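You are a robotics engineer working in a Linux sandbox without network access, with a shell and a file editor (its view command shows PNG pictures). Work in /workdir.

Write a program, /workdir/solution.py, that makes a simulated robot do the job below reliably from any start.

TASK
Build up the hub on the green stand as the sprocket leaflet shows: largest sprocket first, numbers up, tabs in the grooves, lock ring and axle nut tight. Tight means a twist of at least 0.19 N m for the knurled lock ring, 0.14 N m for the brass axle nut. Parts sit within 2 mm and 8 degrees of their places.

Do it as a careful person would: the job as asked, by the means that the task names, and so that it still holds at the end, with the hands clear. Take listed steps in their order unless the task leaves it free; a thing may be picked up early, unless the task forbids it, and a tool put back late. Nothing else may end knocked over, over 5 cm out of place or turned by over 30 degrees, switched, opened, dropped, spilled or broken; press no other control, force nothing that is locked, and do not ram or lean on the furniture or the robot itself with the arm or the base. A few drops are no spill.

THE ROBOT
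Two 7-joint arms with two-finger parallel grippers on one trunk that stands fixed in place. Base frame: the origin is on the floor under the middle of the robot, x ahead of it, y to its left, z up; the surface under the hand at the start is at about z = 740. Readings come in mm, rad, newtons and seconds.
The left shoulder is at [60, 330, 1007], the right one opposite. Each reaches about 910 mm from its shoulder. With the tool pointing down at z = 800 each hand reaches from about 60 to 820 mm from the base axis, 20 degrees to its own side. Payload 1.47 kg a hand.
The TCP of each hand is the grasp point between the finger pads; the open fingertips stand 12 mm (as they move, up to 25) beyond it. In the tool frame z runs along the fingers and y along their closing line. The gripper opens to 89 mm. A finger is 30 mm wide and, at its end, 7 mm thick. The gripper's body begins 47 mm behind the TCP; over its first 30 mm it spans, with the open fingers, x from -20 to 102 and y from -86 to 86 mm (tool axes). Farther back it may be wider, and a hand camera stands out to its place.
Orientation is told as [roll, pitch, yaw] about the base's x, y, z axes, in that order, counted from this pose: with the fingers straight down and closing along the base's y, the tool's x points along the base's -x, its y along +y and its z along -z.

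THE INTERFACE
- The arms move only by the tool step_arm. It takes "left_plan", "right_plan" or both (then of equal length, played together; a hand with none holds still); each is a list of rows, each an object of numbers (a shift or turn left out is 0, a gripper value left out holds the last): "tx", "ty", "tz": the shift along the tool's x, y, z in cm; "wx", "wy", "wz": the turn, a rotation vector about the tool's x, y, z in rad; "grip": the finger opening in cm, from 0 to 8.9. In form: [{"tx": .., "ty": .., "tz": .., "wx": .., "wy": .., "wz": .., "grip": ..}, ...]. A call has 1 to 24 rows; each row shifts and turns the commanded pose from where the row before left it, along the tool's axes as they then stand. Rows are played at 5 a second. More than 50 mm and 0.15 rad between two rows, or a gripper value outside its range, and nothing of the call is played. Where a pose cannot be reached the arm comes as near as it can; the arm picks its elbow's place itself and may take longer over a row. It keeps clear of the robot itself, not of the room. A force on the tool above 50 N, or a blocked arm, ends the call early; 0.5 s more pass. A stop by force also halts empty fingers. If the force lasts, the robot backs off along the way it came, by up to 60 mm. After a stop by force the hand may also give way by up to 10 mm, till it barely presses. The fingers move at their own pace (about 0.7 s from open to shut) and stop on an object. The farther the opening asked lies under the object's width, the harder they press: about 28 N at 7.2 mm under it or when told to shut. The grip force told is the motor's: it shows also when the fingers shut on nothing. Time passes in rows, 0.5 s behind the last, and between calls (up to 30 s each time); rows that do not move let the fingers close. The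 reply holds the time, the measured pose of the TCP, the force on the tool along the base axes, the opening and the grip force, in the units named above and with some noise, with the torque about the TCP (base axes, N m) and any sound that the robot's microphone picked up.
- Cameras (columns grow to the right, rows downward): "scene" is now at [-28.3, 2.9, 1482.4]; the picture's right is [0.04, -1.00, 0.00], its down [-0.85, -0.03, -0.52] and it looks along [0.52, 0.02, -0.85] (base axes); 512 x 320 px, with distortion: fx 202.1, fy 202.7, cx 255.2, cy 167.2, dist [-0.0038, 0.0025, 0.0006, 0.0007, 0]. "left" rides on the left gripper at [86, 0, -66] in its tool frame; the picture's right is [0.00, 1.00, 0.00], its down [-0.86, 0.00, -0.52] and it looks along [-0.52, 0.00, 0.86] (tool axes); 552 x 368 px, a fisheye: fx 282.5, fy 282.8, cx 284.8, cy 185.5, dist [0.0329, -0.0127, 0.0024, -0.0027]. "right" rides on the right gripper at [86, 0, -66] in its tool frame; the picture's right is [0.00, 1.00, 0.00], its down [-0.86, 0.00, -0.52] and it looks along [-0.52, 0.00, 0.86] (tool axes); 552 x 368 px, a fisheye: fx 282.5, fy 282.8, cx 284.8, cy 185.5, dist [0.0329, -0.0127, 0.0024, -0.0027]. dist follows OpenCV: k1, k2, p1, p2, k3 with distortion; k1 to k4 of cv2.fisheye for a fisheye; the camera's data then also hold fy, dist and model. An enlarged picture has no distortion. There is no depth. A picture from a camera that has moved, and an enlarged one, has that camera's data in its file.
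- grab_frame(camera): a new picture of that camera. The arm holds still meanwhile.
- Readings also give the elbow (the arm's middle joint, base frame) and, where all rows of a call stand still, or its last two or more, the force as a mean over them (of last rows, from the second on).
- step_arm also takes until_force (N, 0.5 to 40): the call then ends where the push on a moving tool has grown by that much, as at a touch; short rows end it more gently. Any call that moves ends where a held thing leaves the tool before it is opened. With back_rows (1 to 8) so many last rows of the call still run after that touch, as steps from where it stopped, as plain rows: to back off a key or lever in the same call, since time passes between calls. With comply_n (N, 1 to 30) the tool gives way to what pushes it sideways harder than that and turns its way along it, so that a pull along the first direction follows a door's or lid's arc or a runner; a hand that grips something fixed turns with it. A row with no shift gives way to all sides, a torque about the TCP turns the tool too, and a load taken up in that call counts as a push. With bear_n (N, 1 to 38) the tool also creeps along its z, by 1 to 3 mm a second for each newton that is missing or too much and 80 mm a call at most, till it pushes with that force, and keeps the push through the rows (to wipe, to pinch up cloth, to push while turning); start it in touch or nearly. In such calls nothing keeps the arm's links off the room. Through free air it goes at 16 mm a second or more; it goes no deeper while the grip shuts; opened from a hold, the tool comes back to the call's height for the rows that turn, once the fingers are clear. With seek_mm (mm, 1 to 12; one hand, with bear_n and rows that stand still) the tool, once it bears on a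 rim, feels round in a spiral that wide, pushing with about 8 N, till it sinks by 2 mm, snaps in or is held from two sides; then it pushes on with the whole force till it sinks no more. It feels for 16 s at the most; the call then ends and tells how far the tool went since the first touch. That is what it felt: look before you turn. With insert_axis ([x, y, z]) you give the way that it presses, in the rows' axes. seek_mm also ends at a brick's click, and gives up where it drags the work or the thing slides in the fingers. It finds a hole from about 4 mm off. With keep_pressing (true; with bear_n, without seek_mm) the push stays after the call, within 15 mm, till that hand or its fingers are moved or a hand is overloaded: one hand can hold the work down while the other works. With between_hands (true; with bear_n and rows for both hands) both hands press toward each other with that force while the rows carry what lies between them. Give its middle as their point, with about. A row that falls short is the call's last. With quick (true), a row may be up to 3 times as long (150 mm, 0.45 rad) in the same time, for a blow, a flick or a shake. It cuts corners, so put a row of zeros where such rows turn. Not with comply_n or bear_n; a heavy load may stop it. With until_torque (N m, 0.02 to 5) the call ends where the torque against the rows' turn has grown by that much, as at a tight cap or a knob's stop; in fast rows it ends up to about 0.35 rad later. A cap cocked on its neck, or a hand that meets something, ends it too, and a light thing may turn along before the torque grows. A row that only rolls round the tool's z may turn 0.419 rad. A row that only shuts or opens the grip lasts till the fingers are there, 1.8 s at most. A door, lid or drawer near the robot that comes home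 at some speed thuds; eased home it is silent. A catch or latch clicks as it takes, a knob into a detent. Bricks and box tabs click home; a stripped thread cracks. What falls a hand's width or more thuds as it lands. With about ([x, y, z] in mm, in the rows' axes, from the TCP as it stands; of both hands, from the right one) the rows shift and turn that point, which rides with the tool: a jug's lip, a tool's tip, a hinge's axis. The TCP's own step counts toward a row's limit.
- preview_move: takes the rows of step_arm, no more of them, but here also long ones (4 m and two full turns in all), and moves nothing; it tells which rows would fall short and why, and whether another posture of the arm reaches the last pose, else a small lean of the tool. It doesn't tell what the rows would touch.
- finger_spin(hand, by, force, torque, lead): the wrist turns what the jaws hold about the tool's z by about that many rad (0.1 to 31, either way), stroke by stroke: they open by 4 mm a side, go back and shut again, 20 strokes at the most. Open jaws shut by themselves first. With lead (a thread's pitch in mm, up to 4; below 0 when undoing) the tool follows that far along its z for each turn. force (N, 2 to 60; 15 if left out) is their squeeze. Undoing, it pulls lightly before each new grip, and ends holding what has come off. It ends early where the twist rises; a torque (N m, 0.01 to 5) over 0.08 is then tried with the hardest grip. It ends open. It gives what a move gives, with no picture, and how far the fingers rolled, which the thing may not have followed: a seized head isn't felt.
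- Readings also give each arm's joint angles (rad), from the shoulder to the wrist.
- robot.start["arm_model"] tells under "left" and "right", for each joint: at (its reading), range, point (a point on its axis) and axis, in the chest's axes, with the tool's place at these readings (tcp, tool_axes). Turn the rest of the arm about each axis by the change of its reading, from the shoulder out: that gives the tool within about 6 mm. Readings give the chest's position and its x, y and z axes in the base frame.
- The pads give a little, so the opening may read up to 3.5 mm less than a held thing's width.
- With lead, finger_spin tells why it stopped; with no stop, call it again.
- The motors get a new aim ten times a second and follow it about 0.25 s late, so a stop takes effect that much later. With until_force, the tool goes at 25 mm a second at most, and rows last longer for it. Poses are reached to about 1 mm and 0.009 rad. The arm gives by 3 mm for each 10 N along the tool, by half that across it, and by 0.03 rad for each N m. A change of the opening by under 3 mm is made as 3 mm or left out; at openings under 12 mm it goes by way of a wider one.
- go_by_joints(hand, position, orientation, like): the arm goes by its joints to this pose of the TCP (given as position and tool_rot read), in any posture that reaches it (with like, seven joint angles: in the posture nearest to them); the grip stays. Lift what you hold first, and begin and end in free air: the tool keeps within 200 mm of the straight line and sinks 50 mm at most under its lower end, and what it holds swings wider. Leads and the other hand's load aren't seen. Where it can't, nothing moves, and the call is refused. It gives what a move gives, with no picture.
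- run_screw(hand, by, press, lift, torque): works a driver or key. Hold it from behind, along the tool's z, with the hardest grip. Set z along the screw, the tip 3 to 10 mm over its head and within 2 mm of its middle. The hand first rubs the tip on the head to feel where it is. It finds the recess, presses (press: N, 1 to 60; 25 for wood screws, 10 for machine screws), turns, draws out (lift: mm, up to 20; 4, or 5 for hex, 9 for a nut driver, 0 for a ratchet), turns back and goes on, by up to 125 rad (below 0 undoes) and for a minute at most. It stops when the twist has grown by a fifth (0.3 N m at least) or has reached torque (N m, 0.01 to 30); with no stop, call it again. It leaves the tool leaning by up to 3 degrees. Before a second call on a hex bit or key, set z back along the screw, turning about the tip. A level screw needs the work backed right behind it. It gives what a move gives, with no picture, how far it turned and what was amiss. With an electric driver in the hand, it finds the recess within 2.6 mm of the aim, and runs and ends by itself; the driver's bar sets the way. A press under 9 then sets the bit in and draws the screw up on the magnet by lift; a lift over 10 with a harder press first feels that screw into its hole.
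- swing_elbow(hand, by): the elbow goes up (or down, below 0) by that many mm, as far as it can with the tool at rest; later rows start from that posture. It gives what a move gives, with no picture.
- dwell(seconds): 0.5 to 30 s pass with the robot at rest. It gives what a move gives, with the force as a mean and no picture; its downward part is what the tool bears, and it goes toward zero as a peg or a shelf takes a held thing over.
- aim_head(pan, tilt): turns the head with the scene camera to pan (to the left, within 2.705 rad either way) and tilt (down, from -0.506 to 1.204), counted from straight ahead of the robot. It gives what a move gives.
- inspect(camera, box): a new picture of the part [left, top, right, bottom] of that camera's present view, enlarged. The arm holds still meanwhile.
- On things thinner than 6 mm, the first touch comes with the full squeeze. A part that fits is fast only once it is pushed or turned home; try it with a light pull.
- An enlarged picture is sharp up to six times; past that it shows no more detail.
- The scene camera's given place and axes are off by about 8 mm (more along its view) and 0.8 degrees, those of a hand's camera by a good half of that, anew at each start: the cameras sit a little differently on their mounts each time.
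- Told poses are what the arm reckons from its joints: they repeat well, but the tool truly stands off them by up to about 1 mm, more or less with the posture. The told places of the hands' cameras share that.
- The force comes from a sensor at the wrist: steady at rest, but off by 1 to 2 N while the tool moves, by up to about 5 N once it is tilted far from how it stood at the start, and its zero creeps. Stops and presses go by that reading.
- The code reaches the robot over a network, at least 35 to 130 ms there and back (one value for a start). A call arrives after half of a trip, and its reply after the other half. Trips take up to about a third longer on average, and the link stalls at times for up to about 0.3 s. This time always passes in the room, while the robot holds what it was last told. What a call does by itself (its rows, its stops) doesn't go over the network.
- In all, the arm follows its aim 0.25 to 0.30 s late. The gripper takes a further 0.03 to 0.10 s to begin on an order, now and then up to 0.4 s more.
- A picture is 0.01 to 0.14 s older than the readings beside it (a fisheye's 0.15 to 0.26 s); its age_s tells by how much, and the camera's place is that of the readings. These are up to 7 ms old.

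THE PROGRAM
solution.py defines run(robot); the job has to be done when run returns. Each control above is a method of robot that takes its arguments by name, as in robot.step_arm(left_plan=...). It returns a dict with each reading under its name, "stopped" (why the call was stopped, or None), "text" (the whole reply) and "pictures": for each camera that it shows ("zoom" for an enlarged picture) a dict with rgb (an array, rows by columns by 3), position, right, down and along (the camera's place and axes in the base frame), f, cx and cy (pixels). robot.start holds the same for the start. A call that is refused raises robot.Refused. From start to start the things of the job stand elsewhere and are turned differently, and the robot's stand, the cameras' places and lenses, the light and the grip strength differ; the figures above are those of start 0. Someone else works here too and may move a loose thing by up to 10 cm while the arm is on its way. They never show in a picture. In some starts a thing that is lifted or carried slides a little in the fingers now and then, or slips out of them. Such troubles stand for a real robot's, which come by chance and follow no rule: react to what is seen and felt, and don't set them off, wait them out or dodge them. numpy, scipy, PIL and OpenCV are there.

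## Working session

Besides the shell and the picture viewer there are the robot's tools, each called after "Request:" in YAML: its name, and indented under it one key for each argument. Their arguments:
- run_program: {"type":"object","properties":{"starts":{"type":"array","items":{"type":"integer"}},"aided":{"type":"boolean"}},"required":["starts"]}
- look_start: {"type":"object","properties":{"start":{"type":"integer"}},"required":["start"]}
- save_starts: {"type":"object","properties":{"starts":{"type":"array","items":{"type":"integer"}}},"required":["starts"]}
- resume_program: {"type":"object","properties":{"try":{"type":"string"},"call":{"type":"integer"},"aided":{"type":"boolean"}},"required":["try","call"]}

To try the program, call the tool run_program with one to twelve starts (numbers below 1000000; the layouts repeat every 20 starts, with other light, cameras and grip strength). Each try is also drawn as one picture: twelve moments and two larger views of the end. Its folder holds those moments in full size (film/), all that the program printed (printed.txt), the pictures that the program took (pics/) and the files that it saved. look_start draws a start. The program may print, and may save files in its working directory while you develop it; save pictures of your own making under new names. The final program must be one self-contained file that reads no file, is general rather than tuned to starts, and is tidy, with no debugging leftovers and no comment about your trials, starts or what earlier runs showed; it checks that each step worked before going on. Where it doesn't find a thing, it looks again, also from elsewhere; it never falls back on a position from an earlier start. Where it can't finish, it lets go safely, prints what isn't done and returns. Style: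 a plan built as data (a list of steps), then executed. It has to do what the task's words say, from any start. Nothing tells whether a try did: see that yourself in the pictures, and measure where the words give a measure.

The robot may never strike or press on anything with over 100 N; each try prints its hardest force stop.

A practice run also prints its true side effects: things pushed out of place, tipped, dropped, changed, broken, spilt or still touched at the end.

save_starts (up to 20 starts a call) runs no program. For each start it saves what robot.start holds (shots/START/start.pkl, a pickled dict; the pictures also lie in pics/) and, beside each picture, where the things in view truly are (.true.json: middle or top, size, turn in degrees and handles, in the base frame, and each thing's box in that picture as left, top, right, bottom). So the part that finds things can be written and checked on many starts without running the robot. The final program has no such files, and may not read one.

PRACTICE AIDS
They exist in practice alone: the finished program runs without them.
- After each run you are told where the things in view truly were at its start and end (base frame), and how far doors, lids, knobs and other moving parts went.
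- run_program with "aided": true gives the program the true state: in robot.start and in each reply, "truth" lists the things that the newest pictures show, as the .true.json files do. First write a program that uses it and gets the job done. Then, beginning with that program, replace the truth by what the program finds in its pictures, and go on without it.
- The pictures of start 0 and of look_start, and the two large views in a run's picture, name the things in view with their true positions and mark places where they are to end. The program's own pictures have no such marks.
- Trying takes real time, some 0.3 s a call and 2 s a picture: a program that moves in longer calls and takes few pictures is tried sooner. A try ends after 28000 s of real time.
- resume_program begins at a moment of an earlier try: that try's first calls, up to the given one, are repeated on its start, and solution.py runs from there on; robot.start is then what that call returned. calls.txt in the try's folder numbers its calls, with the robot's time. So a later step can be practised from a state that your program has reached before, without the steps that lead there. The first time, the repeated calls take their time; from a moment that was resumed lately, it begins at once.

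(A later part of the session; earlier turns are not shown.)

Request:
run_program:
  starts: [0,11]
  aided: true

```text
start 0: the program crashed; ended at 11 s after 12 calls; force stops 0; side effects: none; picture: runs/022_start0/film.png
truly, at the start (base frame, mm): spoke guard middle [518.0, 270.0, 762.0], turned -90.0 degrees; twenty-eight-tooth sprocket middle [522.0, 120.0, 762.0], turned -90.0 degrees; spacer ring middle [302.0, 181.0, 760.0], turned -90.0 degrees; twenty-four-tooth sprocket middle [525.0, -340.0, 762.0], turned -90.0 degrees; spacer ring middle [308.0, 111.0, 760.0], turned -90.0 degrees; twenty-one-tooth sprocket middle [360.0, 265.0, 762.0], turned -90.0 degrees; spacer ring middle [308.0, 41.0, 760.0], turned -90.0 degrees; nineteen-tooth sprocket middle [535.0, -210.0, 762.0], turned -90.0 degrees; spacer ring middle [308.0, -123.0, 760.0], turned -90.0 degrees; seventeen-tooth sprocket middle [395.0, 139.0, 762.0], turned -90.0 degrees; spacer ring middle [315.0, -191.0, 760.0], turned -90.0 degrees; fifteen-tooth sprocket middle [435.0, -191.0, 762.0], turned -90.0 degrees; spacer ring middle [318.0, -259.0, 760.0], turned -90.0 degrees; thirteen-tooth sprocket middle [312.0, -41.0, 762.0], turned -90.0 degrees; spacer ring middle [330.0, -327.0, 760.0], turned -90.0 degrees; twelve-tooth sprocket middle [418.0, -286.0, 762.0], turned -90.0 degrees
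truly, at the end (base frame, mm): spoke guard middle [518.0, 270.0, 762.0], turned -90.0 degrees; twenty-eight-tooth sprocket middle [522.0, 120.0, 762.0], turned -90.0 degrees; spacer ring middle [302.0, 181.0, 760.0], turned -90.0 degrees; twenty-four-tooth sprocket middle [525.0, -340.0, 762.0], turned -90.0 degrees; spacer ring middle [308.0, 111.0, 760.0], turned -90.0 degrees; twenty-one-tooth sprocket middle [360.0, 265.0, 762.0], turned -90.0 degrees; spacer ring middle [308.0, 41.0, 760.0], turned -90.0 degrees; nineteen-tooth sprocket middle [535.0, -210.0, 762.0], turned -90.0 degrees; spacer ring middle [308.0, -123.0, 760.0], turned -90.0 degrees; seventeen-tooth sprocket middle [395.0, 139.0, 762.0], turned -90.0 degrees; spacer ring middle [315.0, -191.0, 760.0], turned -90.0 degrees; fifteen-tooth sprocket middle [435.0, -191.0, 762.0], turned -90.0 degrees; spacer ring middle [318.0, -259.0, 760.0], turned -90.0 degrees; thirteen-tooth sprocket middle [312.0, -41.0, 762.0], turned -90.0 degrees; spacer ring middle [330.0, -327.0, 760.0], turned -90.0 degrees; twelve-tooth sprocket middle [418.0, -286.0, 762.0], turned -90.0 degrees
Traceback (most recent call last):
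  File "solution.py", line 1105, in run
    J = Job(robot, build_plan()); J.prepare()
                                  ~~~~~~~~~^^
  File "solution.py", line 822, in prepare
    arm.calibrate()
    ~~~~~~~~~~~~~^^
  File "solution.py", line 543, in calibrate
    fits.append(fit_mount(picture, self.opening))
                                   ^^^^^^^^^^^^
  File "solution.py", line 436, in opening
    return float(self.reading("grip_width"))
                 ~~~~~~~~~~~~^^^^^^^^^^^^^^
  File "solution.py", line 428, in reading
    return np.array(self.link.reply[f"{self.name}_{name}"], float)
                    ~~~~~~~~~~~~~~~^^^^^^^^^^^^^^^^^^^^^^^
KeyError: 'left_grip_width'

start 11: the program crashed; ended at 12 s after 12 calls; force stops 0; side effects: none; picture: runs/022_start11/film.png
truly, at the start (base frame, mm): spoke guard middle [618.0, 320.0, 762.0], turned -90.0 degrees; twenty-eight-tooth sprocket middle [622.0, 170.0, 762.0], turned -90.0 degrees; spacer ring middle [402.0, 232.0, 760.0], turned -90.0 degrees; twenty-four-tooth sprocket middle [625.0, -290.0, 762.0], turned -90.0 degrees; spacer ring middle [408.0, 162.0, 760.0], turned -90.0 degrees; twenty-one-tooth sprocket middle [460.0, 315.0, 762.0], turned -90.0 degrees; spacer ring middle [408.0, 92.0, 760.0], turned -90.0 degrees; nineteen-tooth sprocket middle [635.0, -160.0, 762.0], turned -90.0 degrees; spacer ring middle [408.0, -72.0, 760.0], turned -90.0 degrees; seventeen-tooth sprocket middle [495.0, 189.0, 762.0], turned -90.0 degrees; spacer ring middle [415.0, -140.0, 760.0], turned -90.0 degrees; fifteen-tooth sprocket middle [535.0, -141.0, 762.0], turned -90.0 degrees; spacer ring middle [418.0, -208.0, 760.0], turned -90.0 degrees; thirteen-tooth sprocket middle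 [412.0, 9.0, 762.0], turned -90.0 degrees; spacer ring middle [430.0, -276.0, 760.0], turned -90.0 degrees; twelve-tooth sprocket middle [518.0, -236.0, 762.0], turned -90.0 degrees
truly, at the end (base frame, mm): spoke guard middle [618.0, 320.0, 762.0], turned -90.0 degrees; twenty-eight-tooth sprocket middle [622.0, 170.0, 762.0], turned -90.0 degrees; spacer ring middle [402.0, 232.0, 760.0], turned -90.0 degrees; twenty-four-tooth sprocket middle [625.0, -290.0, 762.0], turned -90.0 degrees; spacer ring middle [408.0, 162.0, 760.0], turned -90.0 degrees; twenty-one-tooth sprocket middle [460.0, 315.0, 762.0], turned -90.0 degrees; spacer ring middle [408.0, 92.0, 760.0], turned -90.0 degrees; nineteen-tooth sprocket middle [635.0, -160.0, 762.0], turned -90.0 degrees; spacer ring middle [408.0, -72.0, 760.0], turned -90.0 degrees; seventeen-tooth sprocket middle [495.0, 189.0, 762.0], turned -90.0 degrees; spacer ring middle [415.0, -140.0, 760.0], turned -90.0 degrees; fifteen-tooth sprocket middle [535.0, -141.0, 762.0], turned -90.0 degrees; spacer ring middle [418.0, -208.0, 760.0], turned -90.0 degrees; thirteen-tooth sprocket middle [412.0, 9.0, 762.0], turned -90.0 degrees; spacer ring middle [430.0, -276.0, 760.0], turned -90.0 degrees; twelve-tooth sprocket middle [518.0, -236.0, 762.0], turned -90.0 degrees
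Traceback (most recent call last):
  File "solution.py", line 1105, in run
    J = Job(robot, build_plan()); J.prepare()
                                  ~~~~~~~~~^^
  File "solution.py", line 822, in prepare
    arm.calibrate()
    ~~~~~~~~~~~~~^^
  File "solution.py", line 543, in calibrate
    fits.append(fit_mount(picture, self.opening))
                                   ^^^^^^^^^^^^
  File "solution.py", line 436, in opening
    return float(self.reading("grip_width"))
                 ~~~~~~~~~~~~^^^^^^^^^^^^^^
  File "solution.py", line 428, in reading
    return np.array(self.link.reply[f"{self.name}_{name}"], float)
                    ~~~~~~~~~~~~~~~^^^^^^^^^^^^^^^^^^^^^^^
KeyError: 'left_grip_width'
```

```bash
cd /workdir; cut -c1-420 runs/022_start0/log.txt | sed -n '20,200p'
```

```text
(no output)
```

```bash
cd /workdir && wc -l src/* dev/*.py && cat src/a_head.py src/b_shapes.py src/c_vision.py
```

```text
    78 src/a_head.py
   130 src/b_shapes.py
   165 src/c_vision.py
   174 src/d_robot.py
   125 src/e_parts.py
    70 src/f_find.py
   318 src/g_job.py
    39 dev/bundle.py
    20 dev/cal.py
    10 dev/e1.py
    15 dev/e10.py
    34 dev/e11.py
     9 dev/e12.py
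    50 dev/e13.py
    19 dev/e14.py
    12 dev/e15.py
    39 dev/e16.py
    13 dev/e17.py
     9 dev/e18.py
    15 dev/e2.py
    26 dev/e3.py
    23 dev/e4.py
    19 dev/e5.py
    24 dev/e6.py
    30 dev/e7.py
    18 dev/e8.py
    14 dev/e9.py
     2 dev/env.py
    43 dev/hooks.py
    55 dev/lib0.py
   106 dev/lib1.py
   107 dev/lib2.py
    22 dev/m1.py
    18 dev/m2.py
    10 dev/meas.py
    11 dev/mont.py
    71 dev/sh1.py
    14 dev/t1.py
    28 dev/venv.py
     5 dev/vis.py
  1990 total
import math
from dataclasses import dataclass
from typing import Callable

import cv2
import numpy as np
from scipy.spatial.transform import Rotation

UP = np.array([0.0, 0.0, 1.0])


# ---------------------------------------------------------------- frames

def turn(x=0.0, y=0.0, z=0.0):
    """The rotation matrix of a rotation vector."""
    return Rotation.from_rotvec([x, y, z]).as_matrix()


def rotvec(matrix):
    return Rotation.from_matrix(matrix).as_rotvec()


def wrap(angle, period=2 * math.pi):
    """The equivalent angle nearest to zero."""
    return (angle + period / 2) % period - period / 2


class Pose:
    """A rigid frame: origin p in mm and axes R."""

    def __init__(self, p=(0, 0, 0), R=np.eye(3)):
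        self.p, self.R = np.array(p, float), np.array(R, float)

    def __call__(self, points):
        return np.asarray(points, float) @ self.R.T + self.p

    def __mul__(self, other):
        return Pose(self(other.p), self.R @ other.R)

    def __add__(self, shift):
        return Pose(self.p + shift, self.R)

    def at_height(self, z):
        return Pose([self.p[0], self.p[1], z], self.R)

    @property
    def inv(self):
        return Pose(-self.p @ self.R, self.R.T)

    @property
    def yaw(self):
        return math.atan2(self.R[1, 0] - self.R[0, 1], self.R[0, 0] + self.R[1, 1])

    @property
    def tilt(self):
        return math.acos(min(1.0, self.R[2, 2]))


def level(p, yaw=0.0):
    return Pose(p, turn(z=yaw))


def mean_pose(poses):
    return Pose(np.mean([q.p for q in poses], 0), Rotation.from_matrix([q.R for q in poses]).mean().as_matrix())


TOOL_DOWN = np.diag([-1.0, 1.0, -1.0])
CAMERA_MOUNT = Pose([86, 0, -66], turn(y=-0.5435) @ turn(z=math.pi / 2))


def tool_axes(yaw, pitch=0.0):
    return turn(z=yaw) @ turn(y=pitch) @ TOOL_DOWN


def fingertip(opening):
    """How far the fingertips stand beyond the TCP: they swing on 55 mm links."""
    return math.sqrt(55 ** 2 - (opening / 2 - 9) ** 2) - 30.04


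# ---------------------------------------------------------------- shapes
# A shape is a function of the eye's place (in the thing's frame, origin on its top face) that
# gives points on the edges to be seen from there, and their directions.

def path(corners, spacing=1.0, trim=0.25):
    """Points and directions along a polyline, leaving out its very corners."""
    points, tangents = [], []
    for a, b in zip(np.array(corners[:-1], float), np.array(corners[1:], float)):
        length = np.linalg.norm(b - a)
        n = max(1, round((length - 2 * trim) / spacing))
        share = (trim + (np.arange(n) + 0.5) / n * (length - 2 * trim)) / length
        points.append(a + share[:, None] * (b - a)), tangents.append(np.tile((b - a) / length, (n, 1)))
    return np.vstack(points), np.vstack(tangents)


def arc(radius, z=0.0, start=0.0, end=2 * math.pi, spacing=1.0):
    n = max(2, round(abs(end - start) * radius / spacing))
    a = start + (np.arange(n) + 0.5) / n * (end - start)
    return (np.stack([radius * np.cos(a), radius * np.sin(a), z + 0 * a], 1),
            np.stack([-np.sin(a), np.cos(a), 0 * a], 1) * np.sign(end - start))


def polar(radius, angle, z=0.0):
    return radius * math.cos(angle), radius * math.sin(angle), z


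def joined(*edges):
    return np.vstack([e[0] for e in edges]), np.vstack([e[1] for e in edges])


def repeated(edges, count, first=0.0):
    spins = [turn(z=first + 2 * math.pi * k / count).T for k in range(count)]
    return joined(*[(edges[0] @ spin, edges[1] @ spin) for spin in spins])


def finger_shape(opening):
    """The outline of both fingers as the hand's camera sees it, in the tool frame."""
    lines = [[(15, 6.96, -11), (15, 6.96, -4)], [(14.3, 5.3, -0.9), (14.3, 2, -0.9)],
             [(11, -0.03, -0.68), (-10, -0.03, -0.68)], [(-15.18, -0.07, -5), (-15.18, -0.07, -32)],
             [(6.85, 13.96, -26), (6.85, 13.96, -12)], [(6.85, 12.5, -10.59), (6.85, 9.5, -10.59)]]
    points, tangents = joined(*[path(np.add(line, [0, opening / 2, fingertip(opening)]), 0.5) for line in lines])
    edges = joined((points, tangents), (points * [1, -1, 1], tangents * [1, -1, 1]))
    return lambda eye: edges


def backwards(edges):
    return edges[0], -edges[1]


def sides(eye, radius, low, high):
    """The two outlines of an upright cylinder."""
    towards, spread = math.atan2(eye[1], eye[0]), math.acos(radius / max(radius, math.hypot(*eye[:2])))
    return joined(*[path([polar(radius, a, low), polar(radius, a, high)]) for a in (towards - spread, towards + spread)])


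def unhidden(edges, eye, columns):
    """The edges that no upright column (radius, low, high) on the z axis hides from the eye."""
    points, keep = edges[0], np.ones(len(edges[0]), bool)
    ray = eye - points
    for radius, low, high in columns:
        first, last = (np.maximum((z - points[:, 2]) / ray[:, 2], 0) for z in (low, high))
        nearest = np.clip(-(points * ray)[:, :2].sum(1) / (ray[:, :2] ** 2).sum(1), first, last)
        passing = np.linalg.norm(points[:, :2] + nearest[:, None] * ray[:, :2], axis=1)
        keep &= (points[:, 2] > high - 0.05) | (passing > radius - 0.1)
    return points[keep], edges[1][keep]


def plate(outline, thickness, bore=None):
    """A flat part: its outline (material on the left), and the foot of the walls that face the eye."""
    points, tangents = outline
    outward = np.cross(tangents, UP)

    def seen(eye):
        facing = ((eye - points) * outward).sum(1) > 0.1 * np.linalg.norm(eye - points, axis=1)
        return joined(outline, (points[facing] - thickness * UP, tangents[facing]), *([bore] if bore else []))
    return seen


def windows(inner, outer, inner_angle, first):
    """Six windows between spokes."""
    a, b = inner_angle, math.radians(20.85)
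    return repeated(joined(arc(inner, 0, -a, a), path([polar(inner, a), polar(outer, b)]),
                           arc(outer, 0, b, -b), path([polar(outer, -b), polar(inner, -a)])), 6, first)


def pitch_radius(teeth):
    return 6.35 / math.sin(math.pi / teeth)


def sprocket_shape(teeth):
    """A sprocket with its number and a tab towards -x and a tooth towards -y."""
    pitch, half, tab = pitch_radius(teeth), math.pi / teeth, 0.167
    flank = [(pitch + 2.25, 0.83, 0), polar(pitch - 3.27, half - 2.07 / pitch), polar(pitch - 4.05, half)]
    tooth = path([np.multiply(q, [1, -1, 1]) for q in flank[::-1]] + flank)
    third = joined(path([polar(17.5, -tab), polar(15.6, -tab), polar(15.6, tab), polar(17.5, tab)], 0.6),
                   arc(17.5, 0, tab, 2 * math.pi / 3 - tab))
    edges = [repeated(tooth, teeth, -math.pi / 2), backwards(repeated(third, 3, math.pi))]
    if teeth >= 19:
        edges.append(windows(23.43, pitch - 10.7, math.radians(15.73), math.pi / 6))
    return plate(joined(*edges), 1.9)


def guard_shape():
    return plate(joined(arc(61.5), backwards(arc(17.45)), windows(27.8, 51.7, math.radians(17.8), 0)), 1.9)


def ring_shape(outer, inner, height):
    spacing = min(1.0, outer / 16)
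    flat = plate(arc(outer, spacing=spacing), height, arc(inner, spacing=spacing))
    return lambda eye: joined(flat(eye), sides(eye, outer, -height, 0)) if height > 5 else flat(eye)


def nut_shape():
    """The nut with two of its flats facing along x."""
    return plate(path([polar(9.66, math.pi / 6 + k * math.pi / 3) for k in range(7)], 0.5), 9.0, arc(5.26, spacing=0.5))


# The hub's frame lies on top of the grooved body, with a groove towards -x.
SHOULDER, THREAD_TOP, AXLE_TOP = -37.6, 10.6, 36.2
HUB_COLUMNS = [(4.85, THREAD_TOP, AXLE_TOP - 1), (15, 0, THREAD_TOP - 1), (17, SHOULDER, 0), (20.4, -42.7, SHOULDER)]


def hub_shape():
    half, hole = 0.2, arc(1.11, -42.66, spacing=0.7)
    groove = joined(*[path([polar(16.96, a, -37.3), polar(16.96, a, -1)]) for a in (-half, half)])
    land = arc(16.96, 0, half, 2 * math.pi / 3 - half)
    fixed = joined(arc(28.7, -42.66), repeated((hole[0] + [24.2, 0, 0], hole[1]), 18, math.pi / 2), arc(20.4, -37.3),
                   repeated(joined(groove, land), 3, math.pi), arc(13.24, 10.77), arc(3.85, 36.28))
    return lambda eye: unhidden(joined(fixed, sides(eye, 16.96, -37.3, 0), sides(eye, 4.85, 19, 35)), eye, HUB_COLUMNS)

# ---------------------------------------------------------------- seeing

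class View:
    """An undistorted picture with the pose of its camera. `hidden` marks pixels to ignore."""

    def __init__(self, picture, camera):
        self.rgb = np.asarray(picture["rgb"])
        self.f, self.centre = picture["f"], np.array([picture["cx"], picture["cy"]])
        self.camera = camera
        self.tone = np.sqrt(self.rgb.astype(np.float32) / 255 + 0.02)
        self.smooth = cv2.GaussianBlur(self.tone, (0, 0), 1.0)
        self.hidden = np.zeros(self.rgb.shape[:2], np.uint8)

    def pixels(self, points):
        q = self.camera.inv(points)
        return self.centre + self.f * q[..., :2] / np.maximum(q[..., 2:], 1.0)

    def hide(self, corners):
        hull = cv2.convexHull(np.round(self.pixels(corners)).astype(np.int32))
        cv2.fillConvexPoly(self.hidden, hull, 1)

    def shows(self, uv, margin=3):
        height, width = self.hidden.shape
        u, v = np.round(uv).astype(int)[..., 0], np.round(uv).astype(int)[..., 1]
        inside = (u >= margin) & (u < width - margin) & (v >= margin) & (v < height - margin)
        return inside & (self.hidden[np.clip(v, 0, height - 1), np.clip(u, 0, width - 1)] == 0)

    def edges_near(self, uv, normal, reach):
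        """For each pixel: the distance along its normal to the likeliest edge, how clear that
        edge is (0 to 1), and whether the picture grows lighter (+1) or darker (-1) there."""
        steps = np.arange(-reach - 1, reach + 1.01, 0.5)
        along = normal[:, ::-1] * [1, -1]
        line = uv[:, None] + steps[None, :, None] * normal[:, None]
        profile = sum(sample(self.smooth, line + k * along[:, None]) for k in (-1.5, 0, 1.5)) / 3
        slope = profile[:, 2:] - profile[:, :-2]
        rise = slope.sum(2)
        strength = np.linalg.norm(slope, axis=2)
        left, mid, right = strength[:, :-2], strength[:, 1:-1], strength[:, 2:]
        steps, clear = steps[2:-2], mid / (mid + 0.02)
        merit = clear * ((mid >= left) & (mid > right)) * np.exp(-0.5 * (steps / reach) ** 2)
        pick = np.arange(len(uv)), merit.argmax(1)
        bend = np.minimum((left + right - 2 * mid)[pick], -1e-6)
        offset = steps[pick[1]] + np.clip(0.25 * (left - right)[pick] / bend, -0.3, 0.3)
        return offset, clear[pick] * (merit[pick] > 0), np.sign(rise[:, 1:-1][pick])


def sample(image, uv):
    uv = uv.astype(np.float32)
    return cv2.remap(image, uv[..., 0], uv[..., 1], cv2.INTER_LINEAR, borderMode=cv2.BORDER_REPLICATE)


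class Map:
    """Views laid onto the xy plane of a pose, as a field of edge directions."""

    def __init__(self, views, plane, half, cell):
        self.plane, self.cell = plane, cell
        self.eye = plane.inv(views[0].camera.p)
        self.half = np.ceil(np.broadcast_to(half, 2) / cell).astype(int)
        x, y = np.meshgrid(*(np.arange(-n, n + 1) * cell for n in self.half))
        points = plane(np.stack([x, y, 0 * x], -1))
        self.rgb = np.zeros(x.shape + (3,), np.float32)
        self.field = np.zeros(x.shape + (2,), np.float32)
        for view in views:
            uv = view.pixels(points)
            seen = view.shows(uv)
            blur = 0.5 * cell * view.f / np.linalg.norm(view.camera.p - plane.p)
            tone = sample(cv2.GaussianBlur(view.tone, (0, 0), max(blur, 0.5)), uv)
            gx, gy = (cv2.Sobel(tone, cv2.CV_32F, i, 1 - i) / 8 for i in (1, 0))
            field = np.stack([(gx * gx - gy * gy).sum(2), 2 * (gx * gy).sum(2)], -1)
            field /= (gx * gx + gy * gy).sum(2, keepdims=True) + 0.018 ** 2
            self.field[seen], self.rgb[seen] = field[seen], sample(view.rgb, uv)[seen]

    def match(self, shape, yaw=0.0, at=(0, 0)):
        """How well the shape's edges lie on the map's, for each place of its origin. The shape
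        is drawn as the camera would see it at `at`."""
        spin, eye = turn(z=yaw), self.eye - [*at, 0]
        points, tangents = (a @ spin.T for a in shape(eye @ spin))
        ends = [eye[:2] + (q - eye)[:, :2] * (eye[2] / (eye[2] - q[:, 2:])) for q in (points, points + 0.1 * tangents)]
        angle = 2 * np.arctan2(*(ends[1] - ends[0]).T[::-1])
        cells = np.round(ends[0] / self.cell).astype(int)
        size = np.abs(cells).max()
        stamp = np.zeros((2 * size + 1, 2 * size + 1, 2), np.float32)
        np.add.at(stamp, tuple((cells + size).T[::-1]), -np.stack([np.cos(angle), np.sin(angle)], 1) / len(cells))
        return sum(cv2.filter2D(self.field[..., k], -1, stamp[..., k], borderType=cv2.BORDER_CONSTANT) for k in (0, 1))

    def xy(self, column, row):
        return (np.array([column, row]) - self.half) * self.cell

    def pose(self, column, row, yaw=0.0):
        return self.plane * level([*self.xy(column, row), 0], yaw)


def search(view, shape, guess, spread, yaws=(0.0,)):
    """The best place for the shape in the plane of `guess`, within `spread` mm and among `yaws`."""
    radius = np.linalg.norm(shape(guess.inv(view.camera.p))[0], axis=1).max()
    chart = Map([view], guess, radius + spread, float(np.clip((radius + spread) / 110, 0.3, 0.7)))
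    n = int(spread / chart.cell)
    low, best = chart.half[0] - n, (-1.0, guess)
    for yaw in yaws:
        scores = chart.match(shape, yaw)[low:low + 2 * n + 1, low:low + 2 * n + 1]
        _, score, _, (column, row) = cv2.minMaxLoc(scores)
        if score > best[0]:
            best = score, chart.pose(column + low, row + low, yaw)
    return best[1]


def refine(pairs, pose, slack, reaches=(7, 5, 3, 2, 2)):
    """Fits the pose of a thing to (view, shape) pairs. `slack` is how far it may go along and
    about its own axes (mm, rad). Returns the pose and the share of its edges that are seen."""
    moved, glare, support = np.zeros(6), 0.0, 0.0
    stiffness = np.diag(np.append(1 / np.maximum(slack, 1e-6) ** 2, 4.0))
    for reach in reaches:
        rows, offsets, clears = [], [], []
        for view, shape in pairs:
            points, tangents = shape(pose.inv(view.camera.p))
            shown = view.shows(view.pixels(pose(points)), reach + 3)
            points, tangents = points[shown], tangents[shown]
            if len(points) < 12:
                return pose, 0.0
            uv = view.pixels(pose(points))
            normal = (view.pixels(pose(points + 0.01 * tangents)) - uv)[:, ::-1] * [1, -1]
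            normal /= np.linalg.norm(normal, axis=1, keepdims=True) + 1e-12
            offset, clear, rise = view.edges_near(uv, normal, reach)
            pull = np.stack([((view.pixels(pose(points + 0.01 * axis)) - uv) * normal).sum(1) * 100
                             for axis in np.eye(3)], 1)
            rows.append(np.column_stack([pull, np.cross(points, pull), rise]))
            offsets.append(offset), clears.append(clear)
        rows, offset, clear = np.vstack(rows), np.concatenate(offsets), np.concatenate(clears)
        step = np.append(np.zeros(6), glare)
        for width in reach * np.array([0.6, 0.4, 0.3, 0.25]):
            weight = clear ** 2 / (1 + ((offset - rows @ step) / width) ** 2) ** 2
            step = np.linalg.solve(rows.T * weight @ rows + stiffness,
                                   rows.T * weight @ offset - stiffness @ np.append(moved, 0))
        pose, moved, glare = pose * Pose(step[:3], turn(*step[3:6])), moved + step[:6], step[6]
        support = float(np.mean(np.exp(-0.5 * (offset - rows @ step) ** 2) * (clear > 0.3)))
    return pose, support


def hand_view(picture, tool, mount, opening):
    """A hand camera's view, with the fingers masked."""
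    view = View(picture, tool * mount)
    tip, y = fingertip(opening), opening / 2
    for side in (-1, 1):
        for xs, ys, zs in (((-15.5, 15.5), (y - 0.3, y + 7.3), (tip - 40, tip)),
                           ((-12, 13), (y + 1, y + 16), (tip - 42, tip - 10)),
                           ((-12, 14), (y - 3, y + 26), (-47, tip - 36))):
            view.hide(tool([(a, side * b, c) for a in xs for b in ys for c in zs]))
    return view


def fit_mount(picture, opening):
    """Where a hand's camera truly sits, from a picture of its own fingers, and how well that fits."""
    view, shape = View(picture, CAMERA_MOUNT), finger_shape(opening)
    facing = Pose([0, 0, fingertip(opening)], turn(y=0.75 * math.pi))
    points, tangents = shape(None)
    best, jitter = (Pose(), 0.0), np.random.default_rng(0)
    for depth in range(-15, 16, 3):
        seen = search(view, lambda eye: (facing.inv(points), tangents @ facing.R), facing * Pose([0, 0, depth]), 18)
        for k in range(5):
            nudge = Pose(jitter.normal(0, 0.3, 3), turn(*jitter.normal(0, 0.01, 3)))
            start = (seen if k < 3 else best[0] * facing) * nudge * facing.inv
            fit = refine([(view, shape)], start, [10, 10, 10, 0.02, 0.02, 0.02], (6, 4, 3, 2, 2, 1.5))
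            best = max(best, fit, key=lambda f: f[1])
    return best[0].inv * CAMERA_MOUNT, best[1]
```

```bash
cd /workdir && cat src/d_robot.py src/e_parts.py
```

```text
# ---------------------------------------------------------------- the robot

class Trouble(Exception):
    """A step did not go as it should."""


class Link:
    """Calls the robot's controls and keeps the newest reply."""

    def __init__(self, robot):
        self.robot, self.reply = robot, robot.start

    def __call__(self, control, **arguments):
        try:
            self.reply = getattr(self.robot, control)(**arguments)
        except self.robot.Refused as refusal:
            raise Trouble(f"{control} was refused: {refusal}")
        return self.reply


class Head:
    def __init__(self, link):
        self.link, self.whole = link, link.robot.start["pictures"]["scene"]

    @staticmethod
    def camera(picture):
        return Pose(picture["position"], np.column_stack([picture[k] for k in ("right", "down", "along")]))

    def aim(self, pan, tilt):
        self.link("aim_head", pan=pan, tilt=tilt)
        self.whole = self.link("grab_frame", camera="scene")["pictures"]["scene"]

    def look(self, points=None):
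        """An enlarged view of the points, or of all that the camera sees. None if they lie outside it."""
        size = np.array(self.whole["rgb"].shape[1::-1])
        low, high = np.zeros(2), size
        if points is not None:
            uv = View(self.whole, self.camera(self.whole)).pixels(points)
            low, high = np.clip(uv.min(0), 0, size), np.clip(uv.max(0), 0, size)
        if min(high - low) < 12:
            return None
        picture = self.link("inspect", camera="scene", box=[int(v) for v in (*low, *high)])["pictures"]["zoom"]
        return View(picture, self.camera(picture))


class Arm:
    def __init__(self, link, name):
        self.link, self.name, self.side = link, name, 1 if name == "left" else -1
        self.lens, self.model = link.robot.start["pictures"][name], link.robot.start["arm_model"][name]
        self.mount, self.aim = CAMERA_MOUNT, self.pose

    def reading(self, name):
        return np.array(self.link.reply[f"{self.name}_{name}"], float)

    @property
    def pose(self):
        return Pose(self.reading("position"), Rotation.from_euler("xyz", self.reading("tool_rot")).as_matrix() @ TOOL_DOWN)

    @property
    def opening(self):
        return float(self.reading("grip_width"))

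    def heading(self, tool):
        """The tool's yaw, counted so that the wrist never turns through its end stop."""
        middle = 2.4 * self.side
        return middle + wrap(math.atan2(-tool.R[0, 1], tool.R[1, 1]) - middle)

    def rows_to(self, goal, step):
        """Rows along the straight way. They are rounded as the robot rounds them, and each makes up
        for the rounding of the one before, so that `aim` stays the commanded pose."""
        start, rows = self.aim, []
        spin = self.heading(goal) - self.heading(start)
        lean = rotvec((turn(z=spin) @ start.R).T @ goal.R)
        count = math.ceil(max(np.linalg.norm(goal.p - start.p) / step, (abs(spin) + np.linalg.norm(lean)) / 0.14, 0.5))
        for share in np.arange(1, count + 1) / count:
            row = self.aim.inv * Pose(start.p + share * (goal.p - start.p), turn(z=share * spin) @ start.R @ turn(*share * lean))
            shift, twist = np.round(row.p, 1), np.round(rotvec(row.R), 3)
            rows.append(dict(zip(("tx", "ty", "tz", "wx", "wy", "wz"), map(float, [*shift / 10, *twist]))))
            self.aim = self.aim * Pose(shift, turn(*twist))
        return rows

    def play(self, rows, **stops):
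        """Plays the rows and returns why they were stopped, or None."""
        for first in range(0, len(rows), 24):
            stopped = self.link("step_arm", **{f"{self.name}_plan": rows[first:first + 24]}, **stops)["stopped"]
            if stopped:
                return stopped
        return None

    def move(self, *goals, step=45.0, opening=None):
        """Goes through free air, from goal to goal, and comes to rest."""
        rows = [row for goal in goals for row in self.rows_to(goal, step)] + [{}, {}]
        if opening is not None:
            rows[0]["grip"] = round(opening / 10, 2)
        stopped = self.play(rows)
        miss = self.aim.inv * self.pose
        if stopped or np.linalg.norm(miss.p) > 4 or np.linalg.norm(rotvec(miss.R)) > 0.04:
            self.aim = self.pose
            raise Trouble(f"the {self.name} arm did not get there: {stopped or 'out of reach'}")

    def feel(self, goal, force, step=2.0):
        """Goes towards the goal and tells whether a touch stopped it."""
        start = self.aim
        if not self.play(self.rows_to(goal, step), until_force=force):
            return False
        way = self.aim.p - start.p
        self.aim = Pose(start.p + way * ((self.pose.p - start.p) @ way) / (way @ way), self.aim.R)
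        return True

    def grip(self, opening):
        self.play([{"grip": round(opening / 10, 2)}, {}, {}])
        return self.opening

    def posture_for(self, goal):
        """Joint angles for the goal with the elbow up, and how far they leave the tool from it."""
        bearing = self.side * -math.atan2(goal.p[1] - self.model["point"][0][1], goal.p[0] - self.model["point"][0][0])
        angles = np.array([bearing + 0.3, 0, -0.3, 1.9, 0, 1.2, wrap(bearing + self.side * self.heading(goal) - math.pi)])
        chest = Pose(self.link.reply["chest position"], np.transpose(self.link.reply["chest axes"]))
        for _ in range(30):
            frame, joints = chest, []
            for angle, at, point, axis in zip(angles, self.model["at"], self.model["point"], self.model["axis"]):
                joints.append((frame(point), frame.R @ axis))
                frame = frame * Pose(point, turn(*np.multiply(axis, angle - at))) * Pose(np.negative(point))
            tool = frame * Pose(self.model["tcp"], np.transpose(self.model["tool_axes"]))
            slopes = np.array([[*np.cross(axis, tool.p - point), *300 * axis] for point, axis in joints]).T
            slopes[:, 2] = 0
            miss = np.append(goal.p - tool.p, 300 * rotvec(goal.R @ tool.R.T))
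            change = slopes.T @ np.linalg.solve(slopes @ slopes.T + 100 * np.eye(6), miss)
            angles += change * min(1.0, 0.3 / (np.abs(change).max() + 1e-9))
        return angles, np.linalg.norm(miss)

    def reaches(self, goal):
        angles, miss = self.posture_for(goal)
        low, high = np.transpose(self.model["range"])
        return miss < 1 and angles[3] > 0.6 and all((low + 0.25 < angles)[4:]) and all((angles < high - 0.25)[4:])

    @property
    def parking(self):
        return Pose([280, 480 * self.side, 1020], tool_axes(self.side * 1.571))

    def unfold(self):
        """Goes to the parking place by the joints, into the posture that it works in."""
        self.link("go_by_joints", hand=self.name, position=self.parking.p.tolist(),
                  orientation=[0.0, 0.0, self.side * 1.571], like=self.posture_for(self.parking)[0].tolist())
        self.aim = self.parking

    def picture(self, point, radius):
        """An enlarged picture of what lies within `radius` of the point."""
        x, y, z = (self.pose * self.mount).inv(point)
        height, width = self.lens["rgb"].shape[:2]
        scale = self.lens["f"] * math.atan2(math.hypot(x, y), z) / (math.hypot(x, y) + 1e-9)
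        half = float(np.clip(self.lens["f"] * radius / math.hypot(x, y, z), 46, height / 2))
        u = np.clip(self.lens["cx"] + scale * x, half, width - half)
        v = np.clip(self.lens["cy"] + scale * y, half, height - half)
        box = [int(round(edge)) for edge in (u - half, v - half, u + half, v + half)]
        return self.link("inspect", camera=self.name, box=box)["pictures"]["zoom"]

    def look(self, point, radius):
        picture = self.picture(point, radius)
        return hand_view(picture, self.pose, self.mount, self.opening)

    def calibrate(self):
        """Finds the camera's true place on the hand from pictures of the fingers."""
        fits = []
        for opening in (30, 60, 89):
            self.grip(opening)
            picture = self.picture(self.pose([0, 0, fingertip(opening) - 8]), 24 + 0.55 * opening)
            fits.append(fit_mount(picture, self.opening))
        good = [mount for mount, support in fits if support > 0.75]
        if not good:
            raise Trouble(f"the {self.name} camera does not show its fingers clearly")
        self.mount = mean_pose(good)


# ---------------------------------------------------------------- the parts and how to hold them

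@dataclass(frozen=True)
class Grasp:
    tool: Pose      # in the part's frame
    width: float
    lean: float     # the tool's pitch, where it is free to choose; the hand comes in along it

    @property
    def opening(self):
        return min(89.0, self.width + 6)


def upright_grasp(yaw, width, depth, offset=(0, 0)):
    """Fingers straight down, their tips `depth` under the part's top."""
    axes = tool_axes(yaw)
    return Grasp(Pose(-axes @ [*offset, fingertip(width) - depth], axes), width, 0.0)


def corner_grasp(yaw, pitch, width, depth, inset=0.0, lean=0.0):
    """Fingers leaning, their lowest corners `depth` under the part's top."""
    axes = tool_axes(yaw, pitch)
    corner = turn(z=yaw) @ [inset, 0, -depth]
    return Grasp(Pose(corner - axes @ [-15, 0, fingertip(width)], axes), width, lean)


def spins(count, first=0.0):
    return [first + 2 * math.pi * k / count for k in range(count)]


def sprocket_grasps(teeth):
    tip, half = pitch_radius(teeth) + 2.25, math.pi / teeth
    pair = tip * math.cos(half) + 0.83 * math.sin(half)
    if teeth > 21:      # wider than the jaws: by the middle, through two windows
        return [corner_grasp(yaw, math.pi / 4, 47.0, 7) for yaw in spins(6)]
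    if teeth == 21:     # just too wide: by two teeth off the middle
        return [upright_grasp(yaw, 84.0, 4, (-24, 0)) for yaw in spins(teeth, math.pi / 2)]
    if teeth % 2 == 0:  # two teeth on each pad
        return [upright_grasp(yaw, 2 * pair, 4) for yaw in spins(teeth, half)]
    return [upright_grasp(yaw, tip + pair, 4, (0, (-1) ** k * (pair - tip) / 2))  # one tooth against two
            for k, yaw in enumerate(spins(2 * teeth, math.pi))]


@dataclass(frozen=True, eq=False)
class Kind:
    name: str
    shape: Callable
    radius: float
    height: float
    perch: float                # its top over the board while it sits on its peg
    grasps: list
    corners: int = 0            # how often its outline repeats; 0 if it is round
    keyed: bool = False         # it has tabs
    face: tuple = (0, 0)        # the radii between which its colour is judged
    tint: Callable = None       # of (lighter, redder, yellower) than its surroundings: 0 to 1


def ramp(value, none, full):
    return np.clip((value - none) / (full - none), 0, 1)


GUARD = Kind("spoke guard", guard_shape(), 61.5, 2, 14, corners=6,
             grasps=[corner_grasp(yaw, math.pi / 4, 55.6, 7) for yaw in spins(6, math.pi / 6)])
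SPROCKETS = [Kind(f"{teeth}-tooth sprocket", sprocket_shape(teeth), pitch_radius(teeth) + 2.25, 2, 14,
                  sprocket_grasps(teeth), corners=teeth, keyed=True) for teeth in (28, 24, 21, 19, 17, 15, 13, 12)]
SPACER = Kind("spacer ring", ring_shape(21.0, 17.5, 2.3), 21, 3, 13, [upright_grasp(yaw, 41.7, 4.2) for yaw in spins(24)],
              face=(18, 20.5), tint=lambda lighter, redder, yellower: ramp(redder, 0.1, 0.3))
LOCK_RING = Kind("lock ring", ring_shape(20.87, 14.72, 8.6), 21, 9, 17, [upright_grasp(yaw, 41.7, 7) for yaw in spins(24)],
                 face=(15.5, 20), tint=lambda lighter, redder, yellower: ramp(yellower, 0, -0.15))
SLEEVE = Kind("sleeve", ring_shape(9, 5.3, 12), 9, 12, 20,
              [upright_grasp(yaw, 18, 8.5) for yaw in spins(24)]
              + [corner_grasp(yaw, pitch, 18, 10.5, 4, pitch) for pitch in (0.25, 0.45, 0.65) for yaw in spins(24)],
              face=(5.8, 8.2), tint=lambda lighter, redder, yellower: ramp(yellower, 0.02, -0.12))
NUT = Kind("axle nut", nut_shape(), 9.7, 9, 17, [upright_grasp(yaw, 16.8, 7) for yaw in spins(6, math.pi / 2)], corners=6,
           face=(5.8, 8.0), tint=lambda lighter, redder, yellower: ramp(yellower, 0.02, 0.15))


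@dataclass(frozen=True)
class Step:
    kind: Kind
    mouth: float        # the height on the hub at which its bore has to find the shaft
    seat: float         # the height of its underside when it is home
    torque: float = 0   # N m, for the parts that are screwed on


def build_plan():
    """The leaflet's steps."""
    stack = [GUARD, SPROCKETS[0]]
    for sprocket in SPROCKETS[1:]:
        stack += [SPACER, sprocket]
    plan, height = [], SHOULDER
    for kind in stack:
        plan.append(Step(kind, 0.0, height))
        height += kind.height
    return plan + [Step(LOCK_RING, THREAD_TOP, height, torque=0.28),
                   Step(SLEEVE, AXLE_TOP, THREAD_TOP),
                   Step(NUT, AXLE_TOP, THREAD_TOP + SLEEVE.height, torque=0.2)]


# ---------------------------------------------------------------- room for the hand

def block(xs, ys, zs):
    return np.stack(np.meshgrid(*[np.linspace(a, b, 2 + int(abs(b - a) / 9)) for a, b in (xs, ys, zs)]), -1).reshape(-1, 3)


def hand_points(opening):
    """Points that fill the hand, in the tool frame."""
    y, tip = opening / 2, fingertip(opening)
    knuckle = np.array([0, 55 + 0.37 * opening, -36 - 0.38 * opening])
    link = np.linspace([0, y + 16, tip - 42], knuckle, 7)
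    finger = np.vstack([block((-15, 15), (y, y + 7), (tip - 40, tip)), block((-10, 10), (y + 7, y + 14), (tip - 42, tip - 10)),
                        link + [7, 0, 0], link - [7, 0, 0], block((-7, 7), (knuckle[1],) * 2, (knuckle[2] - 20, knuckle[2]))])
    body = [block((-21 - 0.16 * back, 31 + 0.07 * back), (-53, 53), (-47 - back,) * 2) for back in range(0, 161, 16)]
    return np.vstack([finger, finger * [1, -1, 1], *body,
                      block((-59, -34), (-18, 18), (-124, -83)), block((82, 114), (-15, 15), (-102, -66))])


def clearance(points, columns):
    """The least distance from the points to upright columns (x, y, radius, low, high)."""
    x, y, radius, low, high = np.array(columns).T[:, :, None]
    beside = np.hypot(points[:, 0] - x, points[:, 1] - y) - radius
    beyond = np.maximum(low - points[:, 2], points[:, 2] - high)
    return float((np.hypot(np.maximum(beside, 0), np.maximum(beyond, 0)) + np.minimum(np.maximum(beside, beyond), 0)).min())
```

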